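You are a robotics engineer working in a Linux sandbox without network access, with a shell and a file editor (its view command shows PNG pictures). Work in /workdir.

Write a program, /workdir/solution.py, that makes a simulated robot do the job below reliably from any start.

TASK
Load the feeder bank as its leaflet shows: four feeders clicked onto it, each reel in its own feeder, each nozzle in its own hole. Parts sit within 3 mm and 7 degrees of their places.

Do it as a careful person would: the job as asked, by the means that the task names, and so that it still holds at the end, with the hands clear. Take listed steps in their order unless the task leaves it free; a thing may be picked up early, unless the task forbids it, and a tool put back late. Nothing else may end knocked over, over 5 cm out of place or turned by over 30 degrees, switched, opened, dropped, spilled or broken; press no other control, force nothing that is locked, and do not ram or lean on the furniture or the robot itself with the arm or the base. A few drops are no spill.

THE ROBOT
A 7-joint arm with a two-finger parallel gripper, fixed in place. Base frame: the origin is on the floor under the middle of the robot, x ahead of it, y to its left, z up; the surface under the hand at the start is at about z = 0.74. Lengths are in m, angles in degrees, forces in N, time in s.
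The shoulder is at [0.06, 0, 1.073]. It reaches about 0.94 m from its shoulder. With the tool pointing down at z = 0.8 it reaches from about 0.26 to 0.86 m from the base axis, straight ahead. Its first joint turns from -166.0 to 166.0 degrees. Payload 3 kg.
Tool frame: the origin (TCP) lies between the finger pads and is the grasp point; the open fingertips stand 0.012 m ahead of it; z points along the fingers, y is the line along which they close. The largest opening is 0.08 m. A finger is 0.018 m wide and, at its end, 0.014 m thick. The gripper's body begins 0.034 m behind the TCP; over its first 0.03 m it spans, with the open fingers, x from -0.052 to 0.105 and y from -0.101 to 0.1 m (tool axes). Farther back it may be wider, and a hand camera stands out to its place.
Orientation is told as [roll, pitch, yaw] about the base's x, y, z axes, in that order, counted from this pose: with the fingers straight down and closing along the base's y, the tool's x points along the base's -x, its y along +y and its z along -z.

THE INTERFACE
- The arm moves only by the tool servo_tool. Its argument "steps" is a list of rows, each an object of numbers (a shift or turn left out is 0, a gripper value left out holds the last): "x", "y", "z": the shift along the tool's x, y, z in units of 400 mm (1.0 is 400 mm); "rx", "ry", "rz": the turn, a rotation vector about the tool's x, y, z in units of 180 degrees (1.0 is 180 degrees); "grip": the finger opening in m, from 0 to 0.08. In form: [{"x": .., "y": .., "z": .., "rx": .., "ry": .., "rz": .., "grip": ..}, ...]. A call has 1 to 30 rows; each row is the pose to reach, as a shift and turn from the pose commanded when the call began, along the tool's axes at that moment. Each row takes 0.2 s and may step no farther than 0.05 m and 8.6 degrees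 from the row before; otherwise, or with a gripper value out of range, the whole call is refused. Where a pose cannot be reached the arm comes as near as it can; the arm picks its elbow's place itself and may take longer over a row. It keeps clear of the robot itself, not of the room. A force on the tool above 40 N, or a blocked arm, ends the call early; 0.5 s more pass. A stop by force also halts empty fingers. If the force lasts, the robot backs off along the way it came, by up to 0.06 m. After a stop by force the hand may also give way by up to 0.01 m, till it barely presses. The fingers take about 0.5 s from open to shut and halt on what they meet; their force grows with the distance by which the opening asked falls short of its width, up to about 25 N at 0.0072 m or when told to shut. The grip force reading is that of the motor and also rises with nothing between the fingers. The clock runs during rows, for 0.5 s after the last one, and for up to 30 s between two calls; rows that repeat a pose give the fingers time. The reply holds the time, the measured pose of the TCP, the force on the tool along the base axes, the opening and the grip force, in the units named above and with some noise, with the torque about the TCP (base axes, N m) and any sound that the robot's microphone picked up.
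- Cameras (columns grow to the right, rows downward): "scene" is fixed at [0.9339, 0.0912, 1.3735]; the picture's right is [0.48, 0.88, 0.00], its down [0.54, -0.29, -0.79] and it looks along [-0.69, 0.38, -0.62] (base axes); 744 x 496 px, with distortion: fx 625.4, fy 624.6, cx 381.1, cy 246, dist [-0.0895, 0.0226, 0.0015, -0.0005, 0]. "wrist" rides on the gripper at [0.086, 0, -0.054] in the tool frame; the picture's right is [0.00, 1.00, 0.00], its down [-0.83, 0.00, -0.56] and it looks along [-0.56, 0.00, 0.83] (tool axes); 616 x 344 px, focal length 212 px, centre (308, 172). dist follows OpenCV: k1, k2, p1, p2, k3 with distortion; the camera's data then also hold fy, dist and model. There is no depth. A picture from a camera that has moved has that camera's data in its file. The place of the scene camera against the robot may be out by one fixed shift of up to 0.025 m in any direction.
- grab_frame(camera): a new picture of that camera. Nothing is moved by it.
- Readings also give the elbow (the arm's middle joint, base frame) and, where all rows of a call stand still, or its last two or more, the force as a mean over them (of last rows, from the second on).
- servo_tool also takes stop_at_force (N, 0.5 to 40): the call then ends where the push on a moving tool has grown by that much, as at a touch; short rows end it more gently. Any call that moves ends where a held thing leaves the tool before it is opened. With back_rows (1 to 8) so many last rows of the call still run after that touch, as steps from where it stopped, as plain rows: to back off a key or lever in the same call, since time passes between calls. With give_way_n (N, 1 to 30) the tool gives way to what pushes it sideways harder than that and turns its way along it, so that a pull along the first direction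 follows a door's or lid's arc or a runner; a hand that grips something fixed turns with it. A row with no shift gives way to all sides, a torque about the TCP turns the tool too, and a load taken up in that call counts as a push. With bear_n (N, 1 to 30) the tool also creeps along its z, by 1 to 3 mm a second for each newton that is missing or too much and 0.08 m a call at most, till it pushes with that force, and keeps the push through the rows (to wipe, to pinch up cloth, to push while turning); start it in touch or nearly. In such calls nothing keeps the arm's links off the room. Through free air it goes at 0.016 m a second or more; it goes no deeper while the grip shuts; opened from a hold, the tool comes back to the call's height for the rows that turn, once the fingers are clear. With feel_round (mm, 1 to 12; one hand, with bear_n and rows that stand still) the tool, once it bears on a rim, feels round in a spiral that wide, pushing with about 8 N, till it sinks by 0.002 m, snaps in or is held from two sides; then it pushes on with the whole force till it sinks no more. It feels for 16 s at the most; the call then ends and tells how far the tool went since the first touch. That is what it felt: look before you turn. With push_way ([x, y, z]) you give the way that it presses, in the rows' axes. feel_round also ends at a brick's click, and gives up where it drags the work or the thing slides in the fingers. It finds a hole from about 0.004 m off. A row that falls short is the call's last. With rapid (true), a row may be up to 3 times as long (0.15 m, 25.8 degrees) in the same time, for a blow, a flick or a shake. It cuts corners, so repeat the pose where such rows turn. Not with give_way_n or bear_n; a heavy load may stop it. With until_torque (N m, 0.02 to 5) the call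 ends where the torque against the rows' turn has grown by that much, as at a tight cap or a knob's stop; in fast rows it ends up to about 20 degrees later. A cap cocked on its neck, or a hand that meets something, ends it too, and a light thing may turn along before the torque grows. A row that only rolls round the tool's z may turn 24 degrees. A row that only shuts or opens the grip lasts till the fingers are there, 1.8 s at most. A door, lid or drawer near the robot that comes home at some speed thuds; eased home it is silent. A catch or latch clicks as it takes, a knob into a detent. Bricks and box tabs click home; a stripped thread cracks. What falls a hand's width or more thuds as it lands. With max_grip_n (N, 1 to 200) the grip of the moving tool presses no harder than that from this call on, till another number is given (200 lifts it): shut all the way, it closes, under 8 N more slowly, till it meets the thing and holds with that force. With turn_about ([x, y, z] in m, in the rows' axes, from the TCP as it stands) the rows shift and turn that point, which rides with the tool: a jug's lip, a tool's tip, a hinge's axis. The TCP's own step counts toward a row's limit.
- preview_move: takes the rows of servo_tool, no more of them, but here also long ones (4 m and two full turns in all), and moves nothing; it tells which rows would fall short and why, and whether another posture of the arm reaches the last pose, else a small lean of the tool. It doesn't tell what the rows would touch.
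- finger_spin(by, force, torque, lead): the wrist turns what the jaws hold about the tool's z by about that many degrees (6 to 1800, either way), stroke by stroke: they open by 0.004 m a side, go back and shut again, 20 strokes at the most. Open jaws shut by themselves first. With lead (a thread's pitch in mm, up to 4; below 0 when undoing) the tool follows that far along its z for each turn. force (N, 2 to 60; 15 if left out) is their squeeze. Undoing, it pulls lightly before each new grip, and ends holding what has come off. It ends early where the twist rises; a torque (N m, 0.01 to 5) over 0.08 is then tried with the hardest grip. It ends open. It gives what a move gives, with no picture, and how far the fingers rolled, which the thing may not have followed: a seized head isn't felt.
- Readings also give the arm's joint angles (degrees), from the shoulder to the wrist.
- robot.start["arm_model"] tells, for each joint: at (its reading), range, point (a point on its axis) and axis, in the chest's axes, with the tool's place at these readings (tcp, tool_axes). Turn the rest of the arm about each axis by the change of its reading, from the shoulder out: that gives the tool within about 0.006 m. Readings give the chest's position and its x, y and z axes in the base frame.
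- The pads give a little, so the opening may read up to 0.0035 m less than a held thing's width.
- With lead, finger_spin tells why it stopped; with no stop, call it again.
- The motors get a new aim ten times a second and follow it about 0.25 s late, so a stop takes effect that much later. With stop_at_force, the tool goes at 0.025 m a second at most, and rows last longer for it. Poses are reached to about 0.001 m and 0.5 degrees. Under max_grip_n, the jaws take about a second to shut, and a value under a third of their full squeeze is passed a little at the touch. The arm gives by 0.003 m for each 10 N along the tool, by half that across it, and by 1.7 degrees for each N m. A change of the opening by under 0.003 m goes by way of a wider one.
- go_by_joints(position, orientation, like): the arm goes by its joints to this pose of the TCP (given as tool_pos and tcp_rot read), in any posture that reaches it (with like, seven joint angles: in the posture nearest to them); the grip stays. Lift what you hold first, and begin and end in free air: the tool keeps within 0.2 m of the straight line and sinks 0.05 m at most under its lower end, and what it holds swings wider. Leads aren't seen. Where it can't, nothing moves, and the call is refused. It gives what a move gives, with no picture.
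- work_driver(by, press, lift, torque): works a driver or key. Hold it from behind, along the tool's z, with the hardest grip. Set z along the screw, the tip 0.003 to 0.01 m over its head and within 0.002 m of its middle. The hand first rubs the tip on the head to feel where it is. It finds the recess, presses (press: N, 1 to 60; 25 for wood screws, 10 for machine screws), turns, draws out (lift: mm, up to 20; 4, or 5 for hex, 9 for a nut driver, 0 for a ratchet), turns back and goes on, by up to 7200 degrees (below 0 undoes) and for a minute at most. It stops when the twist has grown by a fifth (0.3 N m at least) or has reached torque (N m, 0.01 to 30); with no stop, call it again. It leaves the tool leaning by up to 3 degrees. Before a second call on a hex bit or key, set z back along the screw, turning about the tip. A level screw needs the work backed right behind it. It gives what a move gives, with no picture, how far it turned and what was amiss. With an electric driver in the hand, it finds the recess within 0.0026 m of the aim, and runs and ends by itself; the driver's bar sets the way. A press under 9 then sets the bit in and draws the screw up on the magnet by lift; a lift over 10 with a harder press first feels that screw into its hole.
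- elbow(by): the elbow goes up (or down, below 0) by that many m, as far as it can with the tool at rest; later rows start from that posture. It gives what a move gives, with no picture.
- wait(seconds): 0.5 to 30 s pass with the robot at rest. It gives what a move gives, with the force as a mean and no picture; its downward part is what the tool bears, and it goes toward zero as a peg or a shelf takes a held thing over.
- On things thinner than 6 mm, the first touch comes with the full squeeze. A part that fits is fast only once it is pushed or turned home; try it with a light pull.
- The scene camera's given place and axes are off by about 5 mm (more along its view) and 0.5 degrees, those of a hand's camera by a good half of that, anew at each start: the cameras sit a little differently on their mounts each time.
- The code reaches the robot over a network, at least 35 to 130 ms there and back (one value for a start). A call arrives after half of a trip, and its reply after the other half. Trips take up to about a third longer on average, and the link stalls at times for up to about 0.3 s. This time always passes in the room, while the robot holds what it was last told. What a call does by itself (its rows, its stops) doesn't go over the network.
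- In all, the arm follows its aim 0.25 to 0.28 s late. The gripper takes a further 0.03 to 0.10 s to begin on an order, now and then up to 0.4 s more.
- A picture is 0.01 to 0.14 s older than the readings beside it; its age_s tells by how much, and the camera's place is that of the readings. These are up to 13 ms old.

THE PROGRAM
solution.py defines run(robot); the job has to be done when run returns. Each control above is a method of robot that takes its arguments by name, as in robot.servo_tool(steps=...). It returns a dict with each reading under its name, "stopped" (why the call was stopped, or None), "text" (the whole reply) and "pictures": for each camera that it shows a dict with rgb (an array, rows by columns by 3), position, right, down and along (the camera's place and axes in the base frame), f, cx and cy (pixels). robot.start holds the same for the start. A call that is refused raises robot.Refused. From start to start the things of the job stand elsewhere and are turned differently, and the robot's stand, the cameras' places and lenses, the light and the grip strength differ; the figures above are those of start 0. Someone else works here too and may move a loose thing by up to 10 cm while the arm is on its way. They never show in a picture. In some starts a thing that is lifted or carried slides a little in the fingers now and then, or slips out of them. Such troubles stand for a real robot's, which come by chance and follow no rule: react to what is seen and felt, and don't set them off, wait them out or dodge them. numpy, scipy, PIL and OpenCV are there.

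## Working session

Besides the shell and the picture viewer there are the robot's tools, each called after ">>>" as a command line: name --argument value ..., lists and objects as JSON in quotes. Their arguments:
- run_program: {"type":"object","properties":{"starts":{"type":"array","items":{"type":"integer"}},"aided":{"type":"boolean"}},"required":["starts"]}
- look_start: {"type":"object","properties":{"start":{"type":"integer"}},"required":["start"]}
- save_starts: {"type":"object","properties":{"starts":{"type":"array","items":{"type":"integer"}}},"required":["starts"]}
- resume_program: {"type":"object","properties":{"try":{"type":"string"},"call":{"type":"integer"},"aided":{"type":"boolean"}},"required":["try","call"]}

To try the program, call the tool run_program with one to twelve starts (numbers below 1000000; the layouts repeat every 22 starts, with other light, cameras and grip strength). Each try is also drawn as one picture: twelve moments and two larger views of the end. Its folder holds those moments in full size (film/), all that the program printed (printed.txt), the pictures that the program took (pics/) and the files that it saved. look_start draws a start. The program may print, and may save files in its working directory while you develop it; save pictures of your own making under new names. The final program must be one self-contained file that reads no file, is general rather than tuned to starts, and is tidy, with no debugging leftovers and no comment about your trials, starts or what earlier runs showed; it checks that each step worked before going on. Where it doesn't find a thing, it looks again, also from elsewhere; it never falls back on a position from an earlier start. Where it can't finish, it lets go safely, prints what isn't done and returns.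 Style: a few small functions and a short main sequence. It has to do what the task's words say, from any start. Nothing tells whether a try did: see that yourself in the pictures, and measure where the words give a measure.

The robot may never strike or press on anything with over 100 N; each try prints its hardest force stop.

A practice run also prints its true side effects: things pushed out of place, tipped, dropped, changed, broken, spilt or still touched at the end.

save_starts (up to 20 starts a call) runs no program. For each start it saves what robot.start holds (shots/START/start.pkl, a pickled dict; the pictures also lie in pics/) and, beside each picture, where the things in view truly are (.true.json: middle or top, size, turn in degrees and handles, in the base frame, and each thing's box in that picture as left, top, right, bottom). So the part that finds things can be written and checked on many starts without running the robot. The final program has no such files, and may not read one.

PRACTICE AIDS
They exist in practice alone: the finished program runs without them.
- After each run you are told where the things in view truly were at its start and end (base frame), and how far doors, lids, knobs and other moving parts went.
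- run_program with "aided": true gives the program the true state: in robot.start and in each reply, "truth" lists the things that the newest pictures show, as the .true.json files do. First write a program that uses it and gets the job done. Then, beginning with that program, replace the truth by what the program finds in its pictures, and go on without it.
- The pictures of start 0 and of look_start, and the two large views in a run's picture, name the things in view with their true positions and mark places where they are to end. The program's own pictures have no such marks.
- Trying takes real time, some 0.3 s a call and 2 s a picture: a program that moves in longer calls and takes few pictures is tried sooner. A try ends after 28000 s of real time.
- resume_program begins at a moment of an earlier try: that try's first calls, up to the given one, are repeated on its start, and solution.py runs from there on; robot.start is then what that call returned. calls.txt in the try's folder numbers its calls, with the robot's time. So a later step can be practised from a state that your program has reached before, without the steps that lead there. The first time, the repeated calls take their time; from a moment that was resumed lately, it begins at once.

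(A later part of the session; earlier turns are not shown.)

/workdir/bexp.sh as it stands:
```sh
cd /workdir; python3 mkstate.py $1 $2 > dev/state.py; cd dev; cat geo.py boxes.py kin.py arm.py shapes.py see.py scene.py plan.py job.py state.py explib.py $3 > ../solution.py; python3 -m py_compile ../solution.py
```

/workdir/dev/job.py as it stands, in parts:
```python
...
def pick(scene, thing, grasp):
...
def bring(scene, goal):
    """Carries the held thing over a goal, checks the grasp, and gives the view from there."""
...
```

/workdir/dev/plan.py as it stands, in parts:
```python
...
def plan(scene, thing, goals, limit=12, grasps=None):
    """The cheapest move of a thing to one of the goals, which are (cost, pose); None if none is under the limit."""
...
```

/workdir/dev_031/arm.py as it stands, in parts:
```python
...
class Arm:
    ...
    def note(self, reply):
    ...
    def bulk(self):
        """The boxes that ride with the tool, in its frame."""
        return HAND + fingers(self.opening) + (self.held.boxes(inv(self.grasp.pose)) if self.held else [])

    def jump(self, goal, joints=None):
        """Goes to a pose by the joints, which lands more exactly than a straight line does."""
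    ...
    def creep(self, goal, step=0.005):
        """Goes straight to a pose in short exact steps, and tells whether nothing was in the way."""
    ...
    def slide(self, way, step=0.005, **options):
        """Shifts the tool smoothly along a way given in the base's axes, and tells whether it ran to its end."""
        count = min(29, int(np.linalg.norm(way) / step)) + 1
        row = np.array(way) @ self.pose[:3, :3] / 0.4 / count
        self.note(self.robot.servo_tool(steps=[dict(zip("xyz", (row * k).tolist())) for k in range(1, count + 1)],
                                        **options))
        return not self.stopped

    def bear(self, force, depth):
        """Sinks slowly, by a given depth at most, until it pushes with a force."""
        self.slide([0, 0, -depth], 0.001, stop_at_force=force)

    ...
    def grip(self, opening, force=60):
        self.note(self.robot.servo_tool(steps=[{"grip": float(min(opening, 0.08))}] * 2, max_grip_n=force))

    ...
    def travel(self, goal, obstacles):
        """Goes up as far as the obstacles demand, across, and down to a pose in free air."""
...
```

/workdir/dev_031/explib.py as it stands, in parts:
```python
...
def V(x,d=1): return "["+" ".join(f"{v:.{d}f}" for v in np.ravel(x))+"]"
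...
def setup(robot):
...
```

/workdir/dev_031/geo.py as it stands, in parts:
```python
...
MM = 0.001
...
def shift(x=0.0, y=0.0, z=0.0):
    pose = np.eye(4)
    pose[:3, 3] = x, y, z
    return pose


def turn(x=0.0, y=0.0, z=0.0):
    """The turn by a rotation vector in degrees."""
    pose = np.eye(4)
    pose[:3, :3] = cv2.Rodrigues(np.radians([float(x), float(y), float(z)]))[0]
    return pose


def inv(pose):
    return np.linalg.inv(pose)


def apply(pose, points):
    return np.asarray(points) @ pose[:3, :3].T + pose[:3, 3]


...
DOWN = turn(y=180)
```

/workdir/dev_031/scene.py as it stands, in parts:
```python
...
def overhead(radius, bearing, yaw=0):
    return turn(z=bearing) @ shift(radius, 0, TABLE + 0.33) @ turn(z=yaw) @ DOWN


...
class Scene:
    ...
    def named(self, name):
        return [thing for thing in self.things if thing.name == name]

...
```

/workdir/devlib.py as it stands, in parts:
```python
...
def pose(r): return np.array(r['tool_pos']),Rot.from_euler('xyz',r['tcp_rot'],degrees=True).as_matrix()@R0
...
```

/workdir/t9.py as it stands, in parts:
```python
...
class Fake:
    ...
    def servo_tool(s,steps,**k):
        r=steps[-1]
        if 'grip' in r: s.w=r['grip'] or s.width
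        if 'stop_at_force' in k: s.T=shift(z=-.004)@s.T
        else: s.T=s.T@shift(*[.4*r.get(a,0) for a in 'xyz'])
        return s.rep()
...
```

```bash
cd /workdir && cat > dev/exp11.py <<'E'
def run(robot):
    spy,arm,sc,L,T=setup(robot)
    t = sc.named('white reel')[0]
    m = plan(sc, t, [(0, shift(0.17, 0.56, 0.791))])
    pick(sc, t, m.grasp); bring(sc, m.goal)
    G=shift(.15,.57,.745)@turn(y=25)@shift(z=.05)@m.grasp.pose; G=G if G[:3,1]@arm.pose[:3,1]>0 else G@turn(z=180); arm.jump(shift(z=.03)@G); arm.jump(G); arm.held = None; arm.grip(0.08); arm.slide([0, 0, 0.12])
    def where(tag=''):
        spy.grab_frame(camera='wrist'); x=min([x for x in spy.truth if x['name']=='mini reel'],key=lambda x:x['centre'][0]); s=[x['centre'] for x in spy.truth if x['name']=='feeder stand']
        print('    truth',tag,x['centre'],x['tilt'],s,file=_log,flush=True); return np.array(x['centre'])
    S=sc.named('feeder stand')[0].pose; wall=max((S@turn(z=a)@shift(.085,0,-.013) for a in (90,-90)),key=lambda w:w[1,0]); spy.ref=wall
    def hand(x,z): return wall@shift(x+.009,0,z+.0125)@DOWN
    def top(c,z): H=hand(0,z); H[:2,3]=c[:2]; return H
    arm.travel(overhead(.5,70),sc.bulk(t)); c=where(); arm.grip(0)
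    for k in range(2): arm.travel(top(c,.03),sc.bulk(t)); c=where()
    arm.creep(top(c,.014)); arm.bear(4,.01); L('bear'); goal=apply(wall,[.056,0,0]); way=(goal-c)*[1,1,0]; print(way,file=_log)
    arm.slide(way,.004,bear_n=4); L('dragged'); c=where(); arm.slide([0,0,.02])
    u=apply(inv(wall),c); wall=wall@shift(y=u[1]); spy.ref=wall
    arm.grip(.03); arm.jump(hand(u[0]+.056,.03)); assert arm.creep(hand(u[0]+.056,.005)); L('down')
    for x in np.arange(u[0]+.05,.1,-.005): arm.jump(hand(x,.005))
    L('near'); where()
    R=.1
    for k in range(12):
        R-=.0007; arm.jump(hand(R,.005))
        if arm.force@wall[:3,0]>4: break
    L(f'R{R*1000:.1f}'); where()
    for a in np.radians(np.arange(2,91,4)):
        s,c=np.sin(a),np.cos(a); arm.jump(hand(R*c+.006*s,R*s+.005*c)); f=arm.force@wall[:3,:3]@[c,0,s]
        R+=(f-5)*(.15+.15*s*s)*MM*.7; L(f'{np.degrees(a):.0f} {R*1000:.1f}')
        if round(np.degrees(a))%12==6: where()
    arm.slide([0,0,.03],.002); L('up'); where()
E
sh bexp.sh 019_start44 268 exp11.py
```

```text
(no output)
```

>>> resume_program --try "019_start44" --call 286 --aided true

```text
start 44: the program ran to its end; ended at 467 s after 99 calls; force stops 1, the hardest at 40 N; side effects: none; picture: runs/033_start44/film.png
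truly, at the start (base frame, m): feeder bank middle [0.365, 0.507, 0.751], turned 0.0 degrees; mini reel middle [0.594, 0.543, 0.793], turned 8.0 degrees; mini reel middle [0.527, 0.534, 0.793], turned 8.0 degrees; mini reel middle [0.628, 0.547, 0.793], turned 8.0 degrees; mini reel middle [0.561, 0.538, 0.793], turned 8.0 degrees; placer nozzle middle [0.603, 0.408, 0.756], turned 84.0 degrees; placer nozzle middle [0.326, 0.628, 0.756], turned 79.0 degrees; tape feeder middle [0.148, 0.395, 0.772], turned -1.0 degrees; tape feeder middle [0.182, 0.394, 0.772], turned -1.0 degrees; tape feeder middle [0.216, 0.394, 0.772], turned -1.0 degrees; tape feeder middle [0.25, 0.393, 0.772], turned -1.0 degrees; feeder stand middle [0.199, 0.394, 0.746], turned -1.0 degrees
truly, at the end (base frame, m): feeder bank middle [0.365, 0.506, 0.751], turned 0.0 degrees; mini reel middle [0.594, 0.543, 0.793], turned 8.0 degrees; mini reel middle [0.163, 0.524, 0.746], turned 177.0 degrees; mini reel middle [0.628, 0.547, 0.793], turned 8.0 degrees; mini reel middle [0.561, 0.538, 0.793], turned 8.0 degrees; placer nozzle middle [0.603, 0.408, 0.756], turned 84.0 degrees; placer nozzle middle [0.475, 0.347, 0.756], turned -71.0 degrees; tape feeder middle [0.419, 0.519, 0.781], turned 0.0 degrees; tape feeder middle [0.383, 0.519, 0.781], turned 0.0 degrees; tape feeder middle [0.311, 0.52, 0.781], turned 0.0 degrees; tape feeder middle [0.347, 0.519, 0.781], turned 0.0 degrees; feeder stand middle [0.2, 0.388, 0.746], turned 1.0 degrees; feeder bank leaflet middle [0.365, 0.749, 0.873], turned 0.0 degrees; reel stand middle [0.582, 0.509, 0.751], turned 8.0 degrees
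```

```bash
cd /workdir && sed -e 's/ r\[[^]]*\]//' -e 's/ M\[.*//' -e 's/  */ /g' runs/033_start44/log.txt
```

```text
 truth [0.177, 0.566, 0.746] 90 [[0.199, 0.394, 0.746]]
 truth [0.13, 0.538, 0.746] 90 [[0.199, 0.394, 0.746]]
 truth [0.13, 0.538, 0.746] 90 [[0.199, 0.394, 0.746]]
 40 bear t422.3 p[58.3 71.9 23.3] F[-0.1 -0.3 0.8]
[ 0.07143932 -0.00326558 -0. ]
 41 dragged t425.1 p[56.4 32.8 23.4] F[-0.2 0.3 1.2]
 truth [0.162, 0.537, 0.746] 90 [[0.199, 0.394, 0.746]]
 50 down t433.0 p[123.0 0.5 18.0] F[-0.4 0.5 0.2]
 52 near t434.6 p[112.3 -0.4 17.5] F[-1.2 -0.2 0.6]
 truth [0.162, 0.535, 0.746] 90 [[0.199, 0.394, 0.746]]
 65 R91.6 t444.2 p[101.1 -0.2 17.6] F[2.9 0.6 -0.2]
 truth [0.161, 0.524, 0.746] 90 [[0.2, 0.389, 0.746]]
 67 2 91.1 t445.1 p[101.3 -0.2 20.8] F[0.0 -0.1 -0.3]
 68 6 90.8 t445.9 p[100.5 0.5 26.9] F[2.8 0.9 -0.2]
 truth [0.161, 0.524, 0.75] 91 [[0.2, 0.389, 0.746]]
 70 10 90.5 t446.7 p[99.3 -0.0 33.1] F[2.1 0.3 0.7]
 71 14 90.2 t447.5 p[98.6 0.3 39.1] F[2.4 0.4 0.5]
 72 18 90.0 t448.3 p[96.7 -0.2 45.1] F[2.6 1.2 0.2]
 truth [0.161, 0.522, 0.759] 91 [[0.2, 0.388, 0.746]]
 74 22 89.3 t449.2 p[94.7 0.0 50.8] F[-0.4 -0.1 0.4]
 75 26 88.7 t450.0 p[92.4 0.5 56.0] F[0.0 -0.2 0.2]
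 76 30 88.1 t450.8 p[88.4 -0.1 60.9] F[0.1 -0.4 -0.2]
 truth [0.163, 0.524, 0.746] 90 [[0.2, 0.388, 0.746]]
 78 34 87.3 t451.7 p[84.9 -0.0 66.0] F[-0.8 -0.0 -0.3]
 79 38 86.6 t452.5 p[81.6 0.6 70.2] F[0.3 -1.1 0.4]
 80 42 85.8 t453.3 p[78.0 0.1 74.0] F[-0.2 -0.4 -0.7]
 truth [0.163, 0.524, 0.746] 90 [[0.2, 0.388, 0.746]]
 82 46 85.1 t454.1 p[72.7 0.3 77.6] F[0.0 -0.3 1.0]
 83 50 84.3 t454.9 p[67.8 0.3 81.0] F[0.4 0.7 0.2]
 84 54 83.4 t455.7 p[63.1 0.2 83.5] F[0.1 -0.6 -0.6]
 truth [0.163, 0.524, 0.746] 90 [[0.2, 0.388, 0.746]]
 86 58 82.4 t456.6 p[58.2 0.3 85.9] F[0.1 0.8 -0.5]
 87 62 81.5 t457.4 p[53.0 0.0 86.9] F[-0.2 -1.6 0.1]
 88 66 80.4 t458.2 p[48.0 0.0 89.4] F[0.0 -0.4 -0.4]
 truth [0.163, 0.524, 0.746] 90 [[0.2, 0.388, 0.746]]
 90 70 79.5 t459.1 p[41.9 0.3 90.2] F[-0.6 -0.4 0.5]
 91 74 78.6 t459.9 p[36.9 0.4 90.4] F[-0.2 -0.2 0.6]
 92 78 77.5 t460.7 p[31.6 0.4 89.8] F[0.1 -0.3 -0.3]
 truth [0.163, 0.524, 0.746] 90 [[0.2, 0.388, 0.746]]
 94 82 76.2 t461.6 p[25.8 0.4 90.1] F[-0.6 -0.5 -1.1]
 95 86 75.4 t462.4 p[20.5 -0.1 88.6] F[-0.6 -0.2 0.9]
 96 90 74.4 t463.2 p[15.1 0.2 87.6] F[-0.8 -0.0 0.3]
 truth [0.163, 0.524, 0.746] 90 [[0.2, 0.388, 0.746]]
 98 up t467.1 p[14.8 0.2 118.3] F[-0.2 0.2 0.3]
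 truth [0.163, 0.524, 0.746] 90 [[0.2, 0.388, 0.746]]
```

```bash
cd /workdir && grep -n "stop" runs/033_start44/log.txt | cut -c1-260; sed -n 320,332p runs/033_start44/calls.txt
```

```text
4: 40 bear       t422.3 p[58.3 71.9 23.3] r[0.0 -179.9 0.1] F[-0.1 -0.3 0.8] M[0.01 -0.03 -0.03] w0.0  stopped in row 6: the force on the tool changed by as much a
6: 41 dragged    t425.1 p[56.4 32.8 23.4] r[0.0 -179.9 -0.0] F[-0.2 0.3 1.2] M[-0.02 -0.01 -0.01] w0.0  stopped in row 12: the force on the tool passed its limit at
320 417.4 s go_by_joints
321 417.5 s grab_frame
322 418.3 s go_by_joints
323 419.1 s go_by_joints
324 419.8 s go_by_joints
325 420.6 s go_by_joints
326 422.3 s servo_tool
327 425.1 s servo_tool
328 425.2 s grab_frame
329 426.8 s servo_tool
330 427.9 s servo_tool
331 429.1 s go_by_joints
332 429.9 s go_by_joints
```

```bash
cd /workdir && python3 -c "
import cv2,glob,numpy as np
fs=sorted(glob.glob('runs/033_start44/film/*')); print([f[-11:] for f in fs])
ims=[cv2.imread(f) for f in fs if any(k in f for k in ('_42','_43','_44'))][:4]
ims=[im[30:330,130:600] for im in ims]
while len(ims)<4: ims.append(ims[0]*0)
cv2.imwrite('v/a.png',np.vstack([np.hstack(ims[:2]),np.hstack(ims[2:4])]))"
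```

```text
['00_379s.png', '01_379s.png', '02_399s.png', '03_399s.png', '04_421s.png', '05_421s.png', '06_443s.png', '07_443s.png', '08_467s.png', '09_467s.png', '10_467s.png', '11_467s.png']
```

View /workdir/v/a.png

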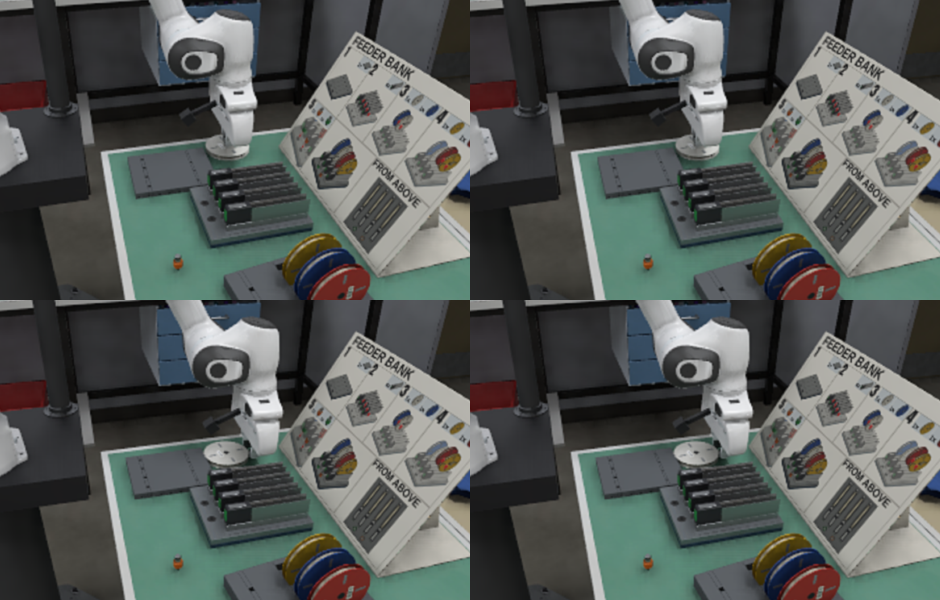

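```bash
cd /workdir && python3 - <<'E'
p='dev/exp11.py'; s=open(p).read()
a=s.index("    arm.creep(top(c,.014))")
s=s[:a]+'''    goal=apply(wall,[.056,0,0]); z=.013; arm.creep(top(c,z))
    for p in np.linspace(c,goal,15):
        arm.jump(top(p,z))
        while arm.force[2]<1.5: z-=.0007; arm.jump(top(p,z))
        z+=(arm.force[2]-3)*.0002; L('drag')
    c=where(); arm.slide([0,0,.02])
    for trial in range(3):
        S=[x for x in spy.truth if x['name']=='feeder stand'][0]; S=shift(*S['centre'][:2],.753)@turn(z=S['yaw']); wall=max((S@turn(z=a)@shift(.085,0,-.013) for a in (90,-90)),key=lambda w:w[1,0])
        u=apply(inv(wall),c); wall=wall@shift(y=u[1]); spy.ref=wall
        arm.grip(.03); arm.travel(hand(u[0]+.056,.03),sc.bulk(t)); assert arm.creep(hand(u[0]+.056,.005)); L('down')
        arm.slide((hand(.096,.005)-arm.pose)[:3,3],.003); L('near'); where()
        rows=[]
        for d in np.arange(0,91,3.1)+.1:
            s,c=np.sin(np.radians(d)),np.cos(np.radians(d)); R=.0977-np.interp(d,(35,55),(0,.0015)); foot=np.interp(d,(0,55),(.003,.013))
            rows.append(dict(zip('xyz',((hand(R*c+.006*s-foot,R*s+.005*c)-arm.pose)[:3,3]@arm.pose[:3,:3]/.4).tolist())))
        arm.note(spy.servo_tool(steps=rows,stop_at_force=20)); L('arc'); where()
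        arm.slide([0,0,.03],.002); L('up'); c=where()
        if c[2]>.78: break
'''
open(p,'w').write(s)
E
sh bexp.sh 019_start44 268 exp11.py
```

```text
(no output)
```

>>> resume_program --try "019_start44" --call 286 --aided true

```text
start 44: the program ran to its end; ended at 505 s after 110 calls; force stops 0; side effects: none; picture: runs/034_start44/film.png
truly, at the start (base frame, m): feeder bank middle [0.365, 0.507, 0.751], turned 0.0 degrees; mini reel middle [0.594, 0.543, 0.793], turned 8.0 degrees; mini reel middle [0.527, 0.534, 0.793], turned 8.0 degrees; mini reel middle [0.628, 0.547, 0.793], turned 8.0 degrees; mini reel middle [0.561, 0.538, 0.793], turned 8.0 degrees; placer nozzle middle [0.603, 0.408, 0.756], turned 84.0 degrees; placer nozzle middle [0.326, 0.628, 0.756], turned 79.0 degrees; tape feeder middle [0.148, 0.395, 0.772], turned -1.0 degrees; tape feeder middle [0.182, 0.394, 0.772], turned -1.0 degrees; tape feeder middle [0.216, 0.394, 0.772], turned -1.0 degrees; tape feeder middle [0.25, 0.393, 0.772], turned -1.0 degrees; feeder stand middle [0.199, 0.394, 0.746], turned -1.0 degrees
truly, at the end (base frame, m): feeder bank middle [0.365, 0.506, 0.751], turned 0.0 degrees; mini reel middle [0.594, 0.543, 0.793], turned 8.0 degrees; mini reel middle [0.193, 0.509, 0.746], turned -153.0 degrees; mini reel middle [0.628, 0.547, 0.793], turned 8.0 degrees; mini reel middle [0.561, 0.538, 0.793], turned 8.0 degrees; placer nozzle middle [0.603, 0.408, 0.756], turned 84.0 degrees; placer nozzle middle [0.475, 0.347, 0.756], turned -71.0 degrees; tape feeder middle [0.419, 0.519, 0.781], turned 0.0 degrees; tape feeder middle [0.383, 0.519, 0.781], turned 0.0 degrees; tape feeder middle [0.311, 0.52, 0.781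], turned 0.0 degrees; tape feeder middle [0.347, 0.519, 0.781], turned 0.0 degrees; feeder stand middle [0.199, 0.373, 0.746], turned 0.0 degrees; feeder bank leaflet middle [0.365, 0.749, 0.873], turned 0.0 degrees; reel stand middle [0.582, 0.509, 0.751], turned 8.0 degrees
```

```bash
cd /workdir && sed -e 's/ r\[[^]]*\]//' -e 's/ M\[[^]]*\]//' -e 's/  */ /g' runs/034_start44/log.txt
```

```text
 truth [0.173, 0.565, 0.746] 90 [[0.199, 0.394, 0.746]]
 truth [0.143, 0.572, 0.746] 90 [[0.199, 0.394, 0.746]]
 truth [0.143, 0.572, 0.746] 90 [[0.199, 0.394, 0.746]]
 46 drag t428.1 p[92.3 58.7 23.4] F[-0.5 0.3 2.6] w0.3 
 47 drag t428.9 p[90.2 55.0 23.4] F[0.2 0.5 3.5] w0.3 
 48 drag t429.7 p[87.1 51.2 23.5] F[0.3 -0.3 2.3] w0.3 
 49 drag t430.5 p[85.0 46.3 23.4] F[-0.9 -0.4 3.9] w0.3 
 50 drag t431.3 p[82.1 42.4 23.4] F[-0.9 0.2 3.6] w0.3 
 51 drag t432.1 p[78.8 37.6 23.5] F[-0.1 0.2 3.7] w0.3 
 52 drag t432.9 p[76.7 34.1 23.4] F[0.9 0.6 4.6] w0.3 
 53 drag t433.7 p[74.3 29.5 23.4] F[1.0 0.3 3.8] w0.3 
 54 drag t434.4 p[71.5 25.3 23.4] F[-0.6 0.2 2.8] w0.3 
 55 drag t435.3 p[69.5 21.0 23.2] F[0.4 1.5 2.9] w0.3 
 56 drag t436.1 p[66.5 17.5 23.3] F[-0.2 0.9 2.6] w0.3 
 57 drag t436.8 p[63.5 12.4 23.4] F[0.9 -0.4 1.9] w0.3 
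 58 drag t437.6 p[61.4 8.5 23.4] F[-0.9 -0.4 3.3] w0.3 
 59 drag t438.4 p[59.4 4.2 23.5] F[0.9 0.2 2.8] w0.3 
 60 drag t439.2 p[56.6 0.5 23.4] F[-0.3 1.3 2.6] w0.3 
 truth [0.196, 0.54, 0.746] 90 [[0.199, 0.394, 0.746]]
 73 down t450.8 p[126.0 -0.3 17.6] F[-0.1 0.6 0.2] w30.0 
 74 near t453.0 p[105.9 0.7 17.3] F[1.6 0.1 -0.3] w30.0 
 truth [0.195, 0.529, 0.746] 90 [[0.199, 0.394, 0.746]]
 76 arc t459.8 p[0.7 -0.2 109.6] F[-0.1 0.8 -0.6] w30.0 
 truth [0.197, 0.522, 0.746] 90 [[0.2, 0.387, 0.746]]
 78 up t463.7 p[1.0 0.1 139.1] F[-0.5 0.5 1.0] w30.0 
 truth [0.197, 0.522, 0.746] 90 [[0.2, 0.387, 0.746]]
 89 down t472.6 p[114.7 -0.6 17.0] F[0.3 -0.5 0.1] w30.0 
 90 near t474.0 p[105.8 0.9 18.8] F[2.8 0.0 -0.1] w30.0 
 truth [0.197, 0.521, 0.746] 90 [[0.2, 0.386, 0.746]]
 92 arc t480.9 p[1.8 0.4 108.7] F[-0.3 -0.1 0.7] w30.0 
 truth [0.194, 0.518, 0.746] 90 [[0.199, 0.38, 0.746]]
 94 up t484.7 p[1.7 0.4 139.0] F[-1.3 -0.4 1.0] w30.0 
 truth [0.194, 0.518, 0.746] 90 [[0.199, 0.38, 0.746]]
104 down t492.9 p[117.8 0.5 17.7] F[0.5 0.3 1.0] w30.0 
105 near t494.4 p[105.9 -0.6 18.0] F[1.6 0.2 -0.5] w30.0 
 truth [0.194, 0.515, 0.746] 90 [[0.199, 0.38, 0.746]]
107 arc t501.3 p[0.7 0.5 107.8] F[-0.1 0.5 -0.3] w30.0 
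 truth [0.193, 0.509, 0.746] 90 [[0.199, 0.373, 0.746]]
109 up t505.1 p[1.6 0.9 137.7] F[-0.2 -0.2 0.0] w30.0 
 truth [0.193, 0.509, 0.746] 90 [[0.199, 0.373, 0.746]]
```

```bash
cd /workdir && python3 - <<'E'
p='dev/exp11.py'; s=open(p).read()
s=s.replace("; L('drag')","")
a=s.index("    for trial in range(3)")
s=s[:a]+'''    for trial,(h,w) in enumerate([(.005,.03),(.0015,.03),(.0015,.01)]):
        S=[x for x in spy.truth if x['name']=='feeder stand'][0]; S=shift(*S['centre'][:2],.753)@turn(z=S['yaw']); wall=max((S@turn(z=a)@shift(.085,0,-.013) for a in (90,-90)),key=lambda w:w[1,0])
        u=apply(inv(wall),c); wall=wall@shift(y=u[1]); spy.ref=wall; R0=.05+np.sqrt(.05**2-(w/2)**2)
        arm.grip(w); arm.travel(hand(u[0]+.056,.03),sc.bulk(t)); assert arm.creep(hand(u[0]+.056,h)); L('down')
        arm.creep(hand(R0-.002,h),.003)
        for d in [3,6,9,12,14,16,18,20,22,24,27,30,34,38,42,46,50,55,60,65,70,75,80,85,90]:
            s,c=np.sin(np.radians(d)),np.cos(np.radians(d)); R=R0-np.interp(d,(35,55),(0,.0015)); foot=np.interp(d,(0,55),(.003,.013))
            arm.jump(hand(R*c+(.011-h)*s-foot,R*s+h*c)); spy.grab_frame(camera='wrist'); x=min([x for x in spy.truth if x['name']=='mini reel'],key=lambda x:x['centre'][0])
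            print(d,V(arm.force@wall[:3,:3]),x['centre'],'exp',round(745.5+50*s-5.5*(1-c),1),file=_log)
            if d>10 and x['centre'][2]<.747: break
        arm.slide([0,0,.03],.002); L('up'); c=where()
        if c[2]>.78: break
'''
open(p,'w').write(s)
E
sh bexp.sh 019_start44 268 exp11.py
```

```text
(no output)
```

>>> resume_program --try "019_start44" --call 286 --aided true

```text
start 44: the program ran to its end; ended at 501 s after 138 calls; force stops 0; side effects: none; picture: runs/035_start44/film.png
truly, at the start (base frame, m): feeder bank middle [0.365, 0.507, 0.751], turned 0.0 degrees; mini reel middle [0.594, 0.543, 0.793], turned 8.0 degrees; mini reel middle [0.527, 0.534, 0.793], turned 8.0 degrees; mini reel middle [0.628, 0.547, 0.793], turned 8.0 degrees; mini reel middle [0.561, 0.538, 0.793], turned 8.0 degrees; placer nozzle middle [0.603, 0.408, 0.756], turned 84.0 degrees; placer nozzle middle [0.326, 0.628, 0.756], turned 79.0 degrees; tape feeder middle [0.148, 0.395, 0.772], turned -1.0 degrees; tape feeder middle [0.182, 0.394, 0.772], turned -1.0 degrees; tape feeder middle [0.216, 0.394, 0.772], turned -1.0 degrees; tape feeder middle [0.25, 0.393, 0.772], turned -1.0 degrees; feeder stand middle [0.199, 0.394, 0.746], turned -1.0 degrees
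truly, at the end (base frame, m): feeder bank middle [0.361, 0.49, 0.751], turned 6.0 degrees; mini reel middle [0.594, 0.543, 0.793], turned 8.0 degrees; mini reel middle [0.227, 0.529, 0.746], turned -156.0 degrees; mini reel middle [0.628, 0.547, 0.793], turned 8.0 degrees; mini reel middle [0.561, 0.538, 0.793], turned 8.0 degrees; placer nozzle middle [0.603, 0.408, 0.756], turned 84.0 degrees; placer nozzle middle [0.475, 0.347, 0.756], turned -71.0 degrees; tape feeder middle [0.414, 0.509, 0.781], turned 6.0 degrees; tape feeder middle [0.378, 0.505, 0.781], turned 6.0 degrees; tape feeder middle [0.312, 0.496, 0.786], turned 0.0 degrees; tape feeder middle [0.344, 0.5, 0.786], turned 5.0 degrees; feeder stand middle [0.199, 0.394, 0.746], turned -1.0 degrees; feeder bank leaflet middle [0.365, 0.749, 0.873], turned 0.0 degrees; reel stand middle [0.582, 0.509, 0.751], turned 8.0 degrees
```

```bash
cd /workdir && sed -e 's/ r\[[^]]*\]//' -e 's/ M\[[^]]*\]//' -e 's/  */ /g' runs/035_start44/log.txt; ls runs/035_start44/pics | grep -c png
```

```text
 truth [0.176, 0.565, 0.746] 90 [[0.199, 0.394, 0.746]]
 truth [0.228, 0.552, 0.746] 90 [[0.199, 0.394, 0.746]]
 truth [0.228, 0.552, 0.746] 90 [[0.199, 0.394, 0.746]]
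 truth [0.229, 0.552, 0.746] 90 [[0.199, 0.394, 0.746]]
 72 down t448.6 p[138.2 -0.2 17.9] F[0.6 -0.2 -0.3] w29.7 ['pop'] 
3 [11.0 1.0 3.0] [0.227, 0.551, 0.746] exp 748.1
6 [11.8 -0.2 4.0] [0.227, 0.551, 0.746] exp 750.7
9 [10.0 0.1 3.6] [0.227, 0.551, 0.746] exp 753.3
12 [8.4 0.6 1.8] [0.227, 0.551, 0.746] exp 755.8
 83 up t457.6 p[100.3 -0.6 67.5] F[-1.2 0.2 0.2] w29.7 
 truth [0.227, 0.551, 0.746] 90 [[0.199, 0.394, 0.746]]
 95 down t467.1 p[137.6 0.1 14.6] F[0.4 -0.3 -0.1] w29.7 
3 [13.5 0.6 4.2] [0.227, 0.531, 0.746] exp 748.1
6 [10.4 1.3 2.8] [0.227, 0.53, 0.746] exp 750.7
9 [10.6 1.0 3.1] [0.227, 0.53, 0.746] exp 753.3
12 [8.5 -0.7 2.2] [0.227, 0.53, 0.746] exp 755.8
113 up t481.6 p[101.0 -0.3 64.9] F[-0.1 -0.1 0.9] w29.7 ['pop'] 
 truth [0.227, 0.53, 0.746] 90 [[0.199, 0.394, 0.746]]
125 down t491.1 p[116.4 0.0 13.8] F[0.5 0.2 0.3] w10.0 
3 [10.1 1.6 0.4] [0.227, 0.53, 0.746] exp 748.1
6 [6.7 0.9 1.2] [0.227, 0.529, 0.746] exp 750.7
9 [5.8 0.5 0.4] [0.227, 0.529, 0.746] exp 753.3
12 [5.4 1.0 0.8] [0.227, 0.529, 0.746] exp 755.8
137 up t500.7 p[103.3 0.1 65.1] F[0.8 -0.5 0.6] w10.0 
 truth [0.227, 0.529, 0.746] 90 [[0.199, 0.394, 0.746]]
21
```

```bash
cd /workdir; ls; cat build.sh; wc -l dev/*.py; diff -rq dev dev_031
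```

```text
__pycache__
bexp.sh
body.py
bres.sh
build.sh
cal4.npy
col.py
col2.py
dat.py
dev
dev_014
dev_019
dev_031
devlib.py
dims.py
lay.py
lg.sh
meas.py
meas2.py
meas3.py
mkstate.py
mont.py
pics
pv.py
rect.py
runs
shots
show.py
slides.py
solution.py
start0
t1.py
t10.py
t11.py
t12.py
t13.py
t14.py
t15.py
t16.py
t17.py
t18.py
t19.py
t2.py
t20.py
t21.py
t22.py
t23.py
t24.py
t25.py
t3.py
t4.py
t5.py
t6.py
t7.py
t8.py
t9.py
top.py
v
vv.py
cd /workdir/dev; cat geo.py boxes.py kin.py arm.py shapes.py see.py scene.py plan.py job.py $1 > ../solution.py; python3 -m py_compile ../solution.py
  110 dev/arm.py
   33 dev/boxes.py
   60 dev/collect.py
    1 dev/d1.py
    9 dev/e9.py
   32 dev/exp1.py
   23 dev/exp10.py
   32 dev/exp11.py
   24 dev/exp2.py
   14 dev/exp3.py
   55 dev/exp4.py
   25 dev/exp5.py
   35 dev/exp6.py
   18 dev/exp7.py
   22 dev/exp8.py
   23 dev/explib.py
   51 dev/geo.py
  236 dev/job.py
   60 dev/kin.py
  140 dev/plan.py
  154 dev/scene.py
  195 dev/see.py
   87 dev/shapes.py
    3 dev/state.py
   91 dev/trace.py
 1533 total
Only in dev: exp11.py
```

```bash
cd /workdir; cat dev/geo.py dev/boxes.py dev/kin.py dev/arm.py dev/shapes.py
```

```text
import contextlib
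import copy
import dataclasses
import itertools
import re
import warnings
from collections import Counter, namedtuple

import cv2
import numpy as np
from scipy.spatial.transform import Rotation

MM = 0.001
TABLE = 0.74


def shift(x=0.0, y=0.0, z=0.0):
    pose = np.eye(4)
    pose[:3, 3] = x, y, z
    return pose


def turn(x=0.0, y=0.0, z=0.0):
    """The turn by a rotation vector in degrees."""
    pose = np.eye(4)
    pose[:3, :3] = cv2.Rodrigues(np.radians([float(x), float(y), float(z)]))[0]
    return pose


def inv(pose):
    return np.linalg.inv(pose)


def apply(pose, points):
    return np.asarray(points) @ pose[:3, :3].T + pose[:3, 3]


def rotvec(pose):
    return np.degrees(cv2.Rodrigues(pose[:3, :3])[0][:, 0])


def heading(vector):
    return np.degrees(np.arctan2(vector[1], vector[0]))


def level(pose, rest):
    """The pose set flat on the table, resting in a given way."""
    return shift(*pose[:2, 3], TABLE) @ turn(z=heading(pose[:3, 0])) @ rest


DOWN = turn(y=180)


def box(x, y, z):
    """A box between the given limits (mm), as a pose whose axes are as long as its half sides."""
    limits = np.array([x, y, z], float) * MM
    return shift(*limits.mean(1)) @ np.diag([*np.ptp(limits, axis=1) / 2, 1])


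def gaps(these, those, exact=30):
    """How far (mm) each of these boxes stays from the nearest of those; only a lower bound beyond `exact`."""
    a, b = np.array(these)[:, None, :3], np.array(those)[None, :, :3]
    apart = (np.abs(a[..., 3] - b[..., 3]) - np.abs(a[..., :3]).sum(-1) - np.abs(b[..., :3]).sum(-1)).max(-1)
    i, j = np.nonzero(apart < exact * MM)
    a, b = a[i, 0].swapaxes(1, 2), b[0, j].swapaxes(1, 2)
    sides = np.concatenate([a[:, :3], b[:, :3]], 1)
    axes = np.concatenate([sides, np.cross(a[:, :3, None], b[:, None, :3]).reshape(-1, 9, 3)], 1)
    axes /= np.linalg.norm(axes, axis=2, keepdims=True) + 1e-15
    spans = np.abs(axes @ sides.swapaxes(1, 2)).sum(2)
    apart[i, j] = np.where(spans > 1e-4, np.abs(axes @ (b - a)[:, 3, :, None])[..., 0] - spans, -1).max(1)
    return apart.min(1) / MM


TABLE_TOP = shift(z=TABLE) @ box((-1500, 1500), (-1500, 1500), (-500, 0))
HAND = [box((-24, 24), (-101, 101), (-65, -34)), box((-32, 32), (-105, 105), (-150, -65)),
        box((-52, -24), (-19, 19), (-80, -34)), box((66, 106), (-17, 17), (-80, -35)),
        box((24, 80), (-8, 8), (-105, -58)), box((-55, 55), (-60, 60), (-200, -100)),
        box((-70, 70), (-70, 70), (-290, -170))]


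def fingers(opening):
    half = opening / MM / 2
    return [box((-9, 9), (side * half, side * (half + thick)), length)
            for side in (-1, 1) for thick, length in ((14, (-8, 13)), (19, (-18, -8)), (27, (-34, -18)))]


class Chain:
    """The arm's kinematics, from the model that the robot gives."""

    def __init__(self, start):
        model = start["arm_model"]
        chest = shift(*start["chest position"])
        chest[:3, :3] = np.transpose(start["chest axes"])
        self.zero = np.array(model["at"])
        self.low, self.high = np.transpose(model["range"]) + [[3], [-3]]
        self.points = np.c_[apply(chest, model["point"]), np.ones(7)]
        self.axes = np.array(model["axis"]) @ chest[:3, :3].T
        self.axes /= np.linalg.norm(self.axes, axis=1, keepdims=True)
        self.twists = np.zeros((7, 4, 4))
        self.twists[:, :3, :3] = np.cross(np.eye(3), self.axes[:, None])
        self.twists[:, :3, 3] = np.cross(self.points[:, :3], self.axes)
        self.tool = chest @ shift(*model["tcp"])
        self.tool[:3, :3] = Rotation.from_matrix(chest[:3, :3] @ np.transpose(model["tool_axes"])).as_matrix()

    def forward(self, joints):
        """The tool's pose, and a point on each joint's axis and that axis."""
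        angles = np.radians(joints - self.zero)[:, None, None]
        steps = np.eye(4) + np.sin(angles) * self.twists + (1 - np.cos(angles)) * self.twists @ self.twists
        links = np.array(list(itertools.accumulate(steps, np.matmul)))[:, :3]
        return (np.r_[links[-1], [[0, 0, 0, 1]]] @ self.tool, (links @ self.points[..., None])[..., 0],
                (links[..., :3] @ self.axes[..., None])[..., 0])

    def solve(self, goal, near=None):
        """Joint angles for a tool pose, elbow up or close to `near`; None if out of reach."""
        bearing = heading(goal[:3, 3] - self.points[0, :3])
        roll = bearing - heading(goal[:3, 1]) + 90
        middle = (self.low[6] + self.high[6]) / 2
        joints = np.array([bearing, 20, 0, 115, 0, 50, (roll - middle + 180) % 360 - 180 + middle] if near is None else near)
        for _ in range(40):
            joints = np.clip(joints, self.low, self.high)
            pose, points, axes = self.forward(joints)
            error = np.r_[(goal - pose)[:3, 3] / MM, 3 * rotvec(goal @ inv(pose))]
            if np.abs(error).max() < 0.05:
                return joints
            ease = np.array([.3, 1, .2, 1, .4, 1, 1]) * np.clip(self.slack(joints) / 15, 0.1, 1)
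            slope = np.r_[np.radians(np.cross(axes, pose[:3, 3] - points)).T / MM, 3 * axes.T] * ease
            step = ease * (slope.T @ np.linalg.solve(slope @ slope.T + 0.01 * np.eye(6), error))
            joints = joints + step / max(1, np.abs(step).max() / 25)
        return None

    def slack(self, joints):
        return np.minimum(joints - self.low, self.high - joints)

    def forearm(self, joints):
        elbow, wrist = self.forward(joints)[1][[3, 5]]
        frame = shift(*elbow)
        frame[:3, :3] = np.linalg.svd([wrist - elbow])[2].T
        length = (wrist - elbow) @ frame[:3, 0] / MM
        return frame @ box((0, length + 60 * np.sign(length)), (-70, 70), (-70, 70))

    def strain(self, joints):
        """Grows as the joints near their limits and the elbow straightens."""
        tight = np.maximum(1 - self.slack(joints) / 15, 0).sum()
        return tight + 2 * tight ** 2 + max(0, 55 - joints[3]) / 10 + abs(joints[2]) / 90


class Trouble(Exception):
    """A step did not work out."""


class Arm:
    """Moves the tool, and keeps track of what it holds and of how many feeders it has heard click in and not out."""

    GIVE = np.array([0.15, 0.15, 0.3]) * MM

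    def __init__(self, robot):
        self.robot, self.chain, self.clicks = robot, Chain(robot.start), 0
        self.held = self.grasp = self.origin = None
        self.note(robot.start)

    def note(self, reply):
        self.pose = shift(*reply["tool_pos"])
        self.pose[:3, :3] = Rotation.from_euler("xyz", reply["tcp_rot"], degrees=True).as_matrix()
        self.pose = self.pose @ DOWN
        self.opening, self.force = reply["gripper_width"], np.array(reply["force"])
        self.joints, self.stopped = np.array(reply["joint angles"]), reply["stopped"]
        heard = " ".join(re.findall("heard.*", reply["text"]))
        self.clicks += heard.count("snap") - heard.count("pop")
        if self.held:
            self.held.pose = self.pose @ inv(self.grasp.pose)
            if self.opening < 0.85 * self.grasp.width or "left the tool" in (self.stopped or ""):
                lost, self.held = self.held, None
                raise Trouble(f"the {lost.name} is not between the fingers")

    def bulk(self):
        """The boxes that ride with the tool, in its frame."""
        return HAND + fingers(self.opening) + (self.held.boxes(inv(self.grasp.pose)) if self.held else [])

    def jump(self, goal, joints=None):
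        """Goes to a pose by the joints, which lands more exactly than a straight line does."""
        joints = self.chain.solve(goal, self.joints) if joints is None else joints
        if joints is None:
            raise Trouble("a pose is out of reach")
        with warnings.catch_warnings(action="ignore"):
            angles = Rotation.from_matrix((goal @ DOWN)[:3, :3]).as_euler("xyz", degrees=True)
        self.note(self.robot.go_by_joints(position=goal[:3, 3].tolist(), orientation=angles.tolist(),
                                          like=joints.tolist()))
        if self.stopped:
            raise Trouble("the arm was stopped on its way")

    def creep(self, goal, step=0.005):
        """Goes straight to a pose in short exact steps, and tells whether nothing was in the way."""
        way = (goal - self.pose)[:3, 3]
        for left in np.linspace(1, 0, int(np.linalg.norm(way) / step + 0.9) + 1)[1:]:
            self.jump(shift(*-way * left) @ goal)
            if np.linalg.norm(self.force) > 6:
                return False
        return True

    def slide(self, way, step=0.005, **options):
        """Shifts the tool smoothly along a way given in the base's axes, and tells whether it ran to its end."""
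        count = min(29, int(np.linalg.norm(way) / step)) + 1
        row = np.array(way) @ self.pose[:3, :3] / 0.4 / count
        self.note(self.robot.servo_tool(steps=[dict(zip("xyz", (row * k).tolist())) for k in range(1, count + 1)],
                                        **options))
        return not self.stopped

    def bear(self, force, depth):
        """Sinks slowly, by a given depth at most, until it pushes with a force."""
        self.slide([0, 0, -depth], 0.001, stop_at_force=force)

    def feel(self):
        """Feels round on a rim for the hole, and sinks into it."""
        self.note(self.robot.servo_tool(steps=[{}] * 10, bear_n=10, feel_round=4, push_way=(-self.pose[2, :3]).tolist()))

    def ease(self, load):
        """Takes all strain off the arm but a downward load (N)."""
        axes = self.pose[:3, :3]
        self.slide(axes @ (self.GIVE * ((self.force - [0, 0, load]) @ axes)))

    def grip(self, opening, force=60):
        self.note(self.robot.servo_tool(steps=[{"grip": float(min(opening, 0.08))}] * 2, max_grip_n=force))

    def raised(self, pose, height, near):
        """The pose lifted to a height, drawn in as far as the reach demands, and its joint angles."""
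        for inward in np.arange(0, 0.15, 0.02):
            lifted = shift(*-inward * pose[:2, 3], max(height - pose[2, 3], 0)) @ pose
            joints = self.chain.solve(lifted, near)
            if joints is not None:
                return lifted, joints
        raise Trouble("the hand cannot be raised")

    def clears(self, start, end, obstacles):
        """Whether the swing between two postures keeps well clear of the obstacles."""
        riding = self.bulk()
        for joints in np.linspace(start, end, int(np.abs(end - start).max() / 2) + 2):
            pose = self.chain.forward(joints)[0]
            if gaps([pose @ part for part in riding] + [self.chain.forearm(joints)], obstacles).min() < 25:
                return False
        return True

    def travel(self, goal, obstacles):
        """Goes up as far as the obstacles demand, across, and down to a pose in free air."""
        posture = self.chain.solve(goal)
        for height in np.arange(0.84, 1.25, 0.03):
            (top, start), (over, end) = self.raised(self.pose, height, self.joints), self.raised(goal, height, posture)
            if self.clears(start, end, obstacles + [TABLE_TOP]):
                self.creep(top, 0.06)
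                for joints in np.linspace(start, end, int(np.abs(end - start).max() / 45) + 2)[1:]:
                    self.jump(self.chain.forward(joints)[0], joints)
                if self.creep(goal, 0.04):
                    return
                break
        raise Trouble("the way is blocked")


# marks: convex parts, each with the channel that shows its outline; boxes: its bulk; rests: how it can lie on a level
Shape = namedtuple("Shape", "marks boxes rests")


def block(x, y, z):
    return np.array(list(itertools.product(x, y, z)), float) * MM


def disc(radius, z, x=0, y=0):
    rim = radius * np.exp(1j * np.radians(np.arange(0, 360, 10)))
    return np.array([(x + p.real, y + p.imag, height) for height in z for p in rim]) * MM


def slab(width, depth, height):
    size = (-width / 2, width / 2), (-depth / 2, depth / 2), (-height, 0)
    return Shape([("grey", block(*size)), ("dark", block(*size))], [box(*size)], [shift(z=height * MM)])


def reel(colour):
    return Shape([(colour, apply(turn(y=90), disc(50, flange))) for flange in ((-5.5, -4.5), (4.5, 5.5))],
                 [box((-5.5, 5.5), (-10, 10), (-10, 10))]
                 + [turn(x=angle) @ box((-5.5, 5.5), (-47, 47), (-20, 20)) for angle in range(0, 180, 45)],
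                 [shift(z=0.051), shift(z=0.0055) @ turn(y=90)])


def nozzle(colour):
    return Shape([(colour, disc(7.8, (10, 18))), ("light", disc(4, (31,))), ("dark", np.r_[disc(1, (0,)), disc(3, (10,))])],
                 [box((-7, 7), (-7, 7), (10, 18)), box((-4, 4), (-4, 4), (6, 32)), box((-2, 2), (-2, 2), (0, 6))],
                 [np.eye(4), shift(z=0.008) @ turn(x=98) @ shift(z=-0.014)])


LANES = (-54, -18, 18, 54)
SIDES = (-1, 1)
LEAN = turn(x=-28.4)
SHAPES = {
    "bank": Shape([("grey", block((-78, 78), (-95, 95), (0,)))]
                  + [("dark", disc(radius, (0,), x, -79)) for x in (-24, 24) for radius in (7.8, 2.8)]
                  + [("dark", disc(radius, (0,), x, y)) for x in LANES for radius, y in ((2.6, -42), (1.8, 58))],
                  [box((-78, 78), (-95, 95), (-22, 0))], [shift(z=0.022)]),
    "leaflet": Shape([("white", apply(LEAN, block((-210, 210), (0,), (0, 297))))],
                     [LEAN @ box((-210, 210), (0, 4), (0, 297)), LEAN @ box((-210, 210), (0, 90), (0, 220))], [np.eye(4)]),
    "feeder stand": slab(140, 170, 13),
    "reel stand": slab(136, 186, 23),
    "feeder": Shape([("light", block((-4.5, 4.5), (-71.2, -41), (46,)))]
                    + [("dark", block((side * 8.4,), (-75, -32.7), (12.5, 45.5))) for side in SIDES]
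                    + [("grey", block((side * 9,), (-74.5, 76), (0, 44.5))) for side in SIDES]
                    + [("light", block((side * 7.3, side * 9.2), (-33, 76), (43.5,))) for side in SIDES],
                    [box((-9, 9), (-75, 76), (0, 44)), box((-8.5, 8.5), (-76, -33), (12, 46))]
                    + [box((-2.5, 2.5), (y - 2.5, y + 2.5), (-8, 0)) for y in (-55, 45)],
                    [shift(z=0.076) @ turn(x=-90) @ shift(z=-0.022)]
                    + [shift(z=0.009) @ turn(y=side * 90) @ shift(z=-0.022) for side in SIDES]),
    **{colour + " reel": reel(colour) for colour in ("blue", "red", "yellow", "white")},
    **{colour + " nozzle": nozzle(colour) for colour in ("green", "orange")},
}


PLACES = ([("feeder", shift(x * MM, 0.013)) for x in (-18, 18, -54, 54)]
          + [(colour + " reel", shift(x * MM, 0.0345, 0.062))
             for colour, x in (("white", -18), ("blue", -54), ("yellow", 54), ("red", 18))]
          + [(colour + " nozzle", shift(x * MM, -0.079, -0.010)) for colour, x in (("green", -24), ("orange", 24))])


def on_its_side(shape, pose):
    return shape is SHAPES["feeder"] and abs(pose[2, 0]) > 0.7


def marks(shape, pose):
    """The shape's marks in a pose. A feeder's metal side shows bright only while it faces up."""
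    found = shape.marks
    if on_its_side(shape, pose):
        side = (9 * np.sign(pose[2, 0]),)
        found = found[1:5] + [("light", block(side, (-32, 76), (0, 44.5))), ("light", block(side, (-74.5, -32), (0, 12)))]
    return [(channel, apply(pose, corners)) for channel, corners in found]


class Thing:
    def __init__(self, name, pose):
        self.name, self.kind, self.shape, self.pose = name, name.split()[-1], SHAPES[name], pose
        self.support = self.in_view = 0

    def boxes(self, pose=None):
        return [(self.pose if pose is None else pose) @ part for part in self.shape.boxes]

    def middle(self):
        return self.boxes()[0][:3, 3]
```

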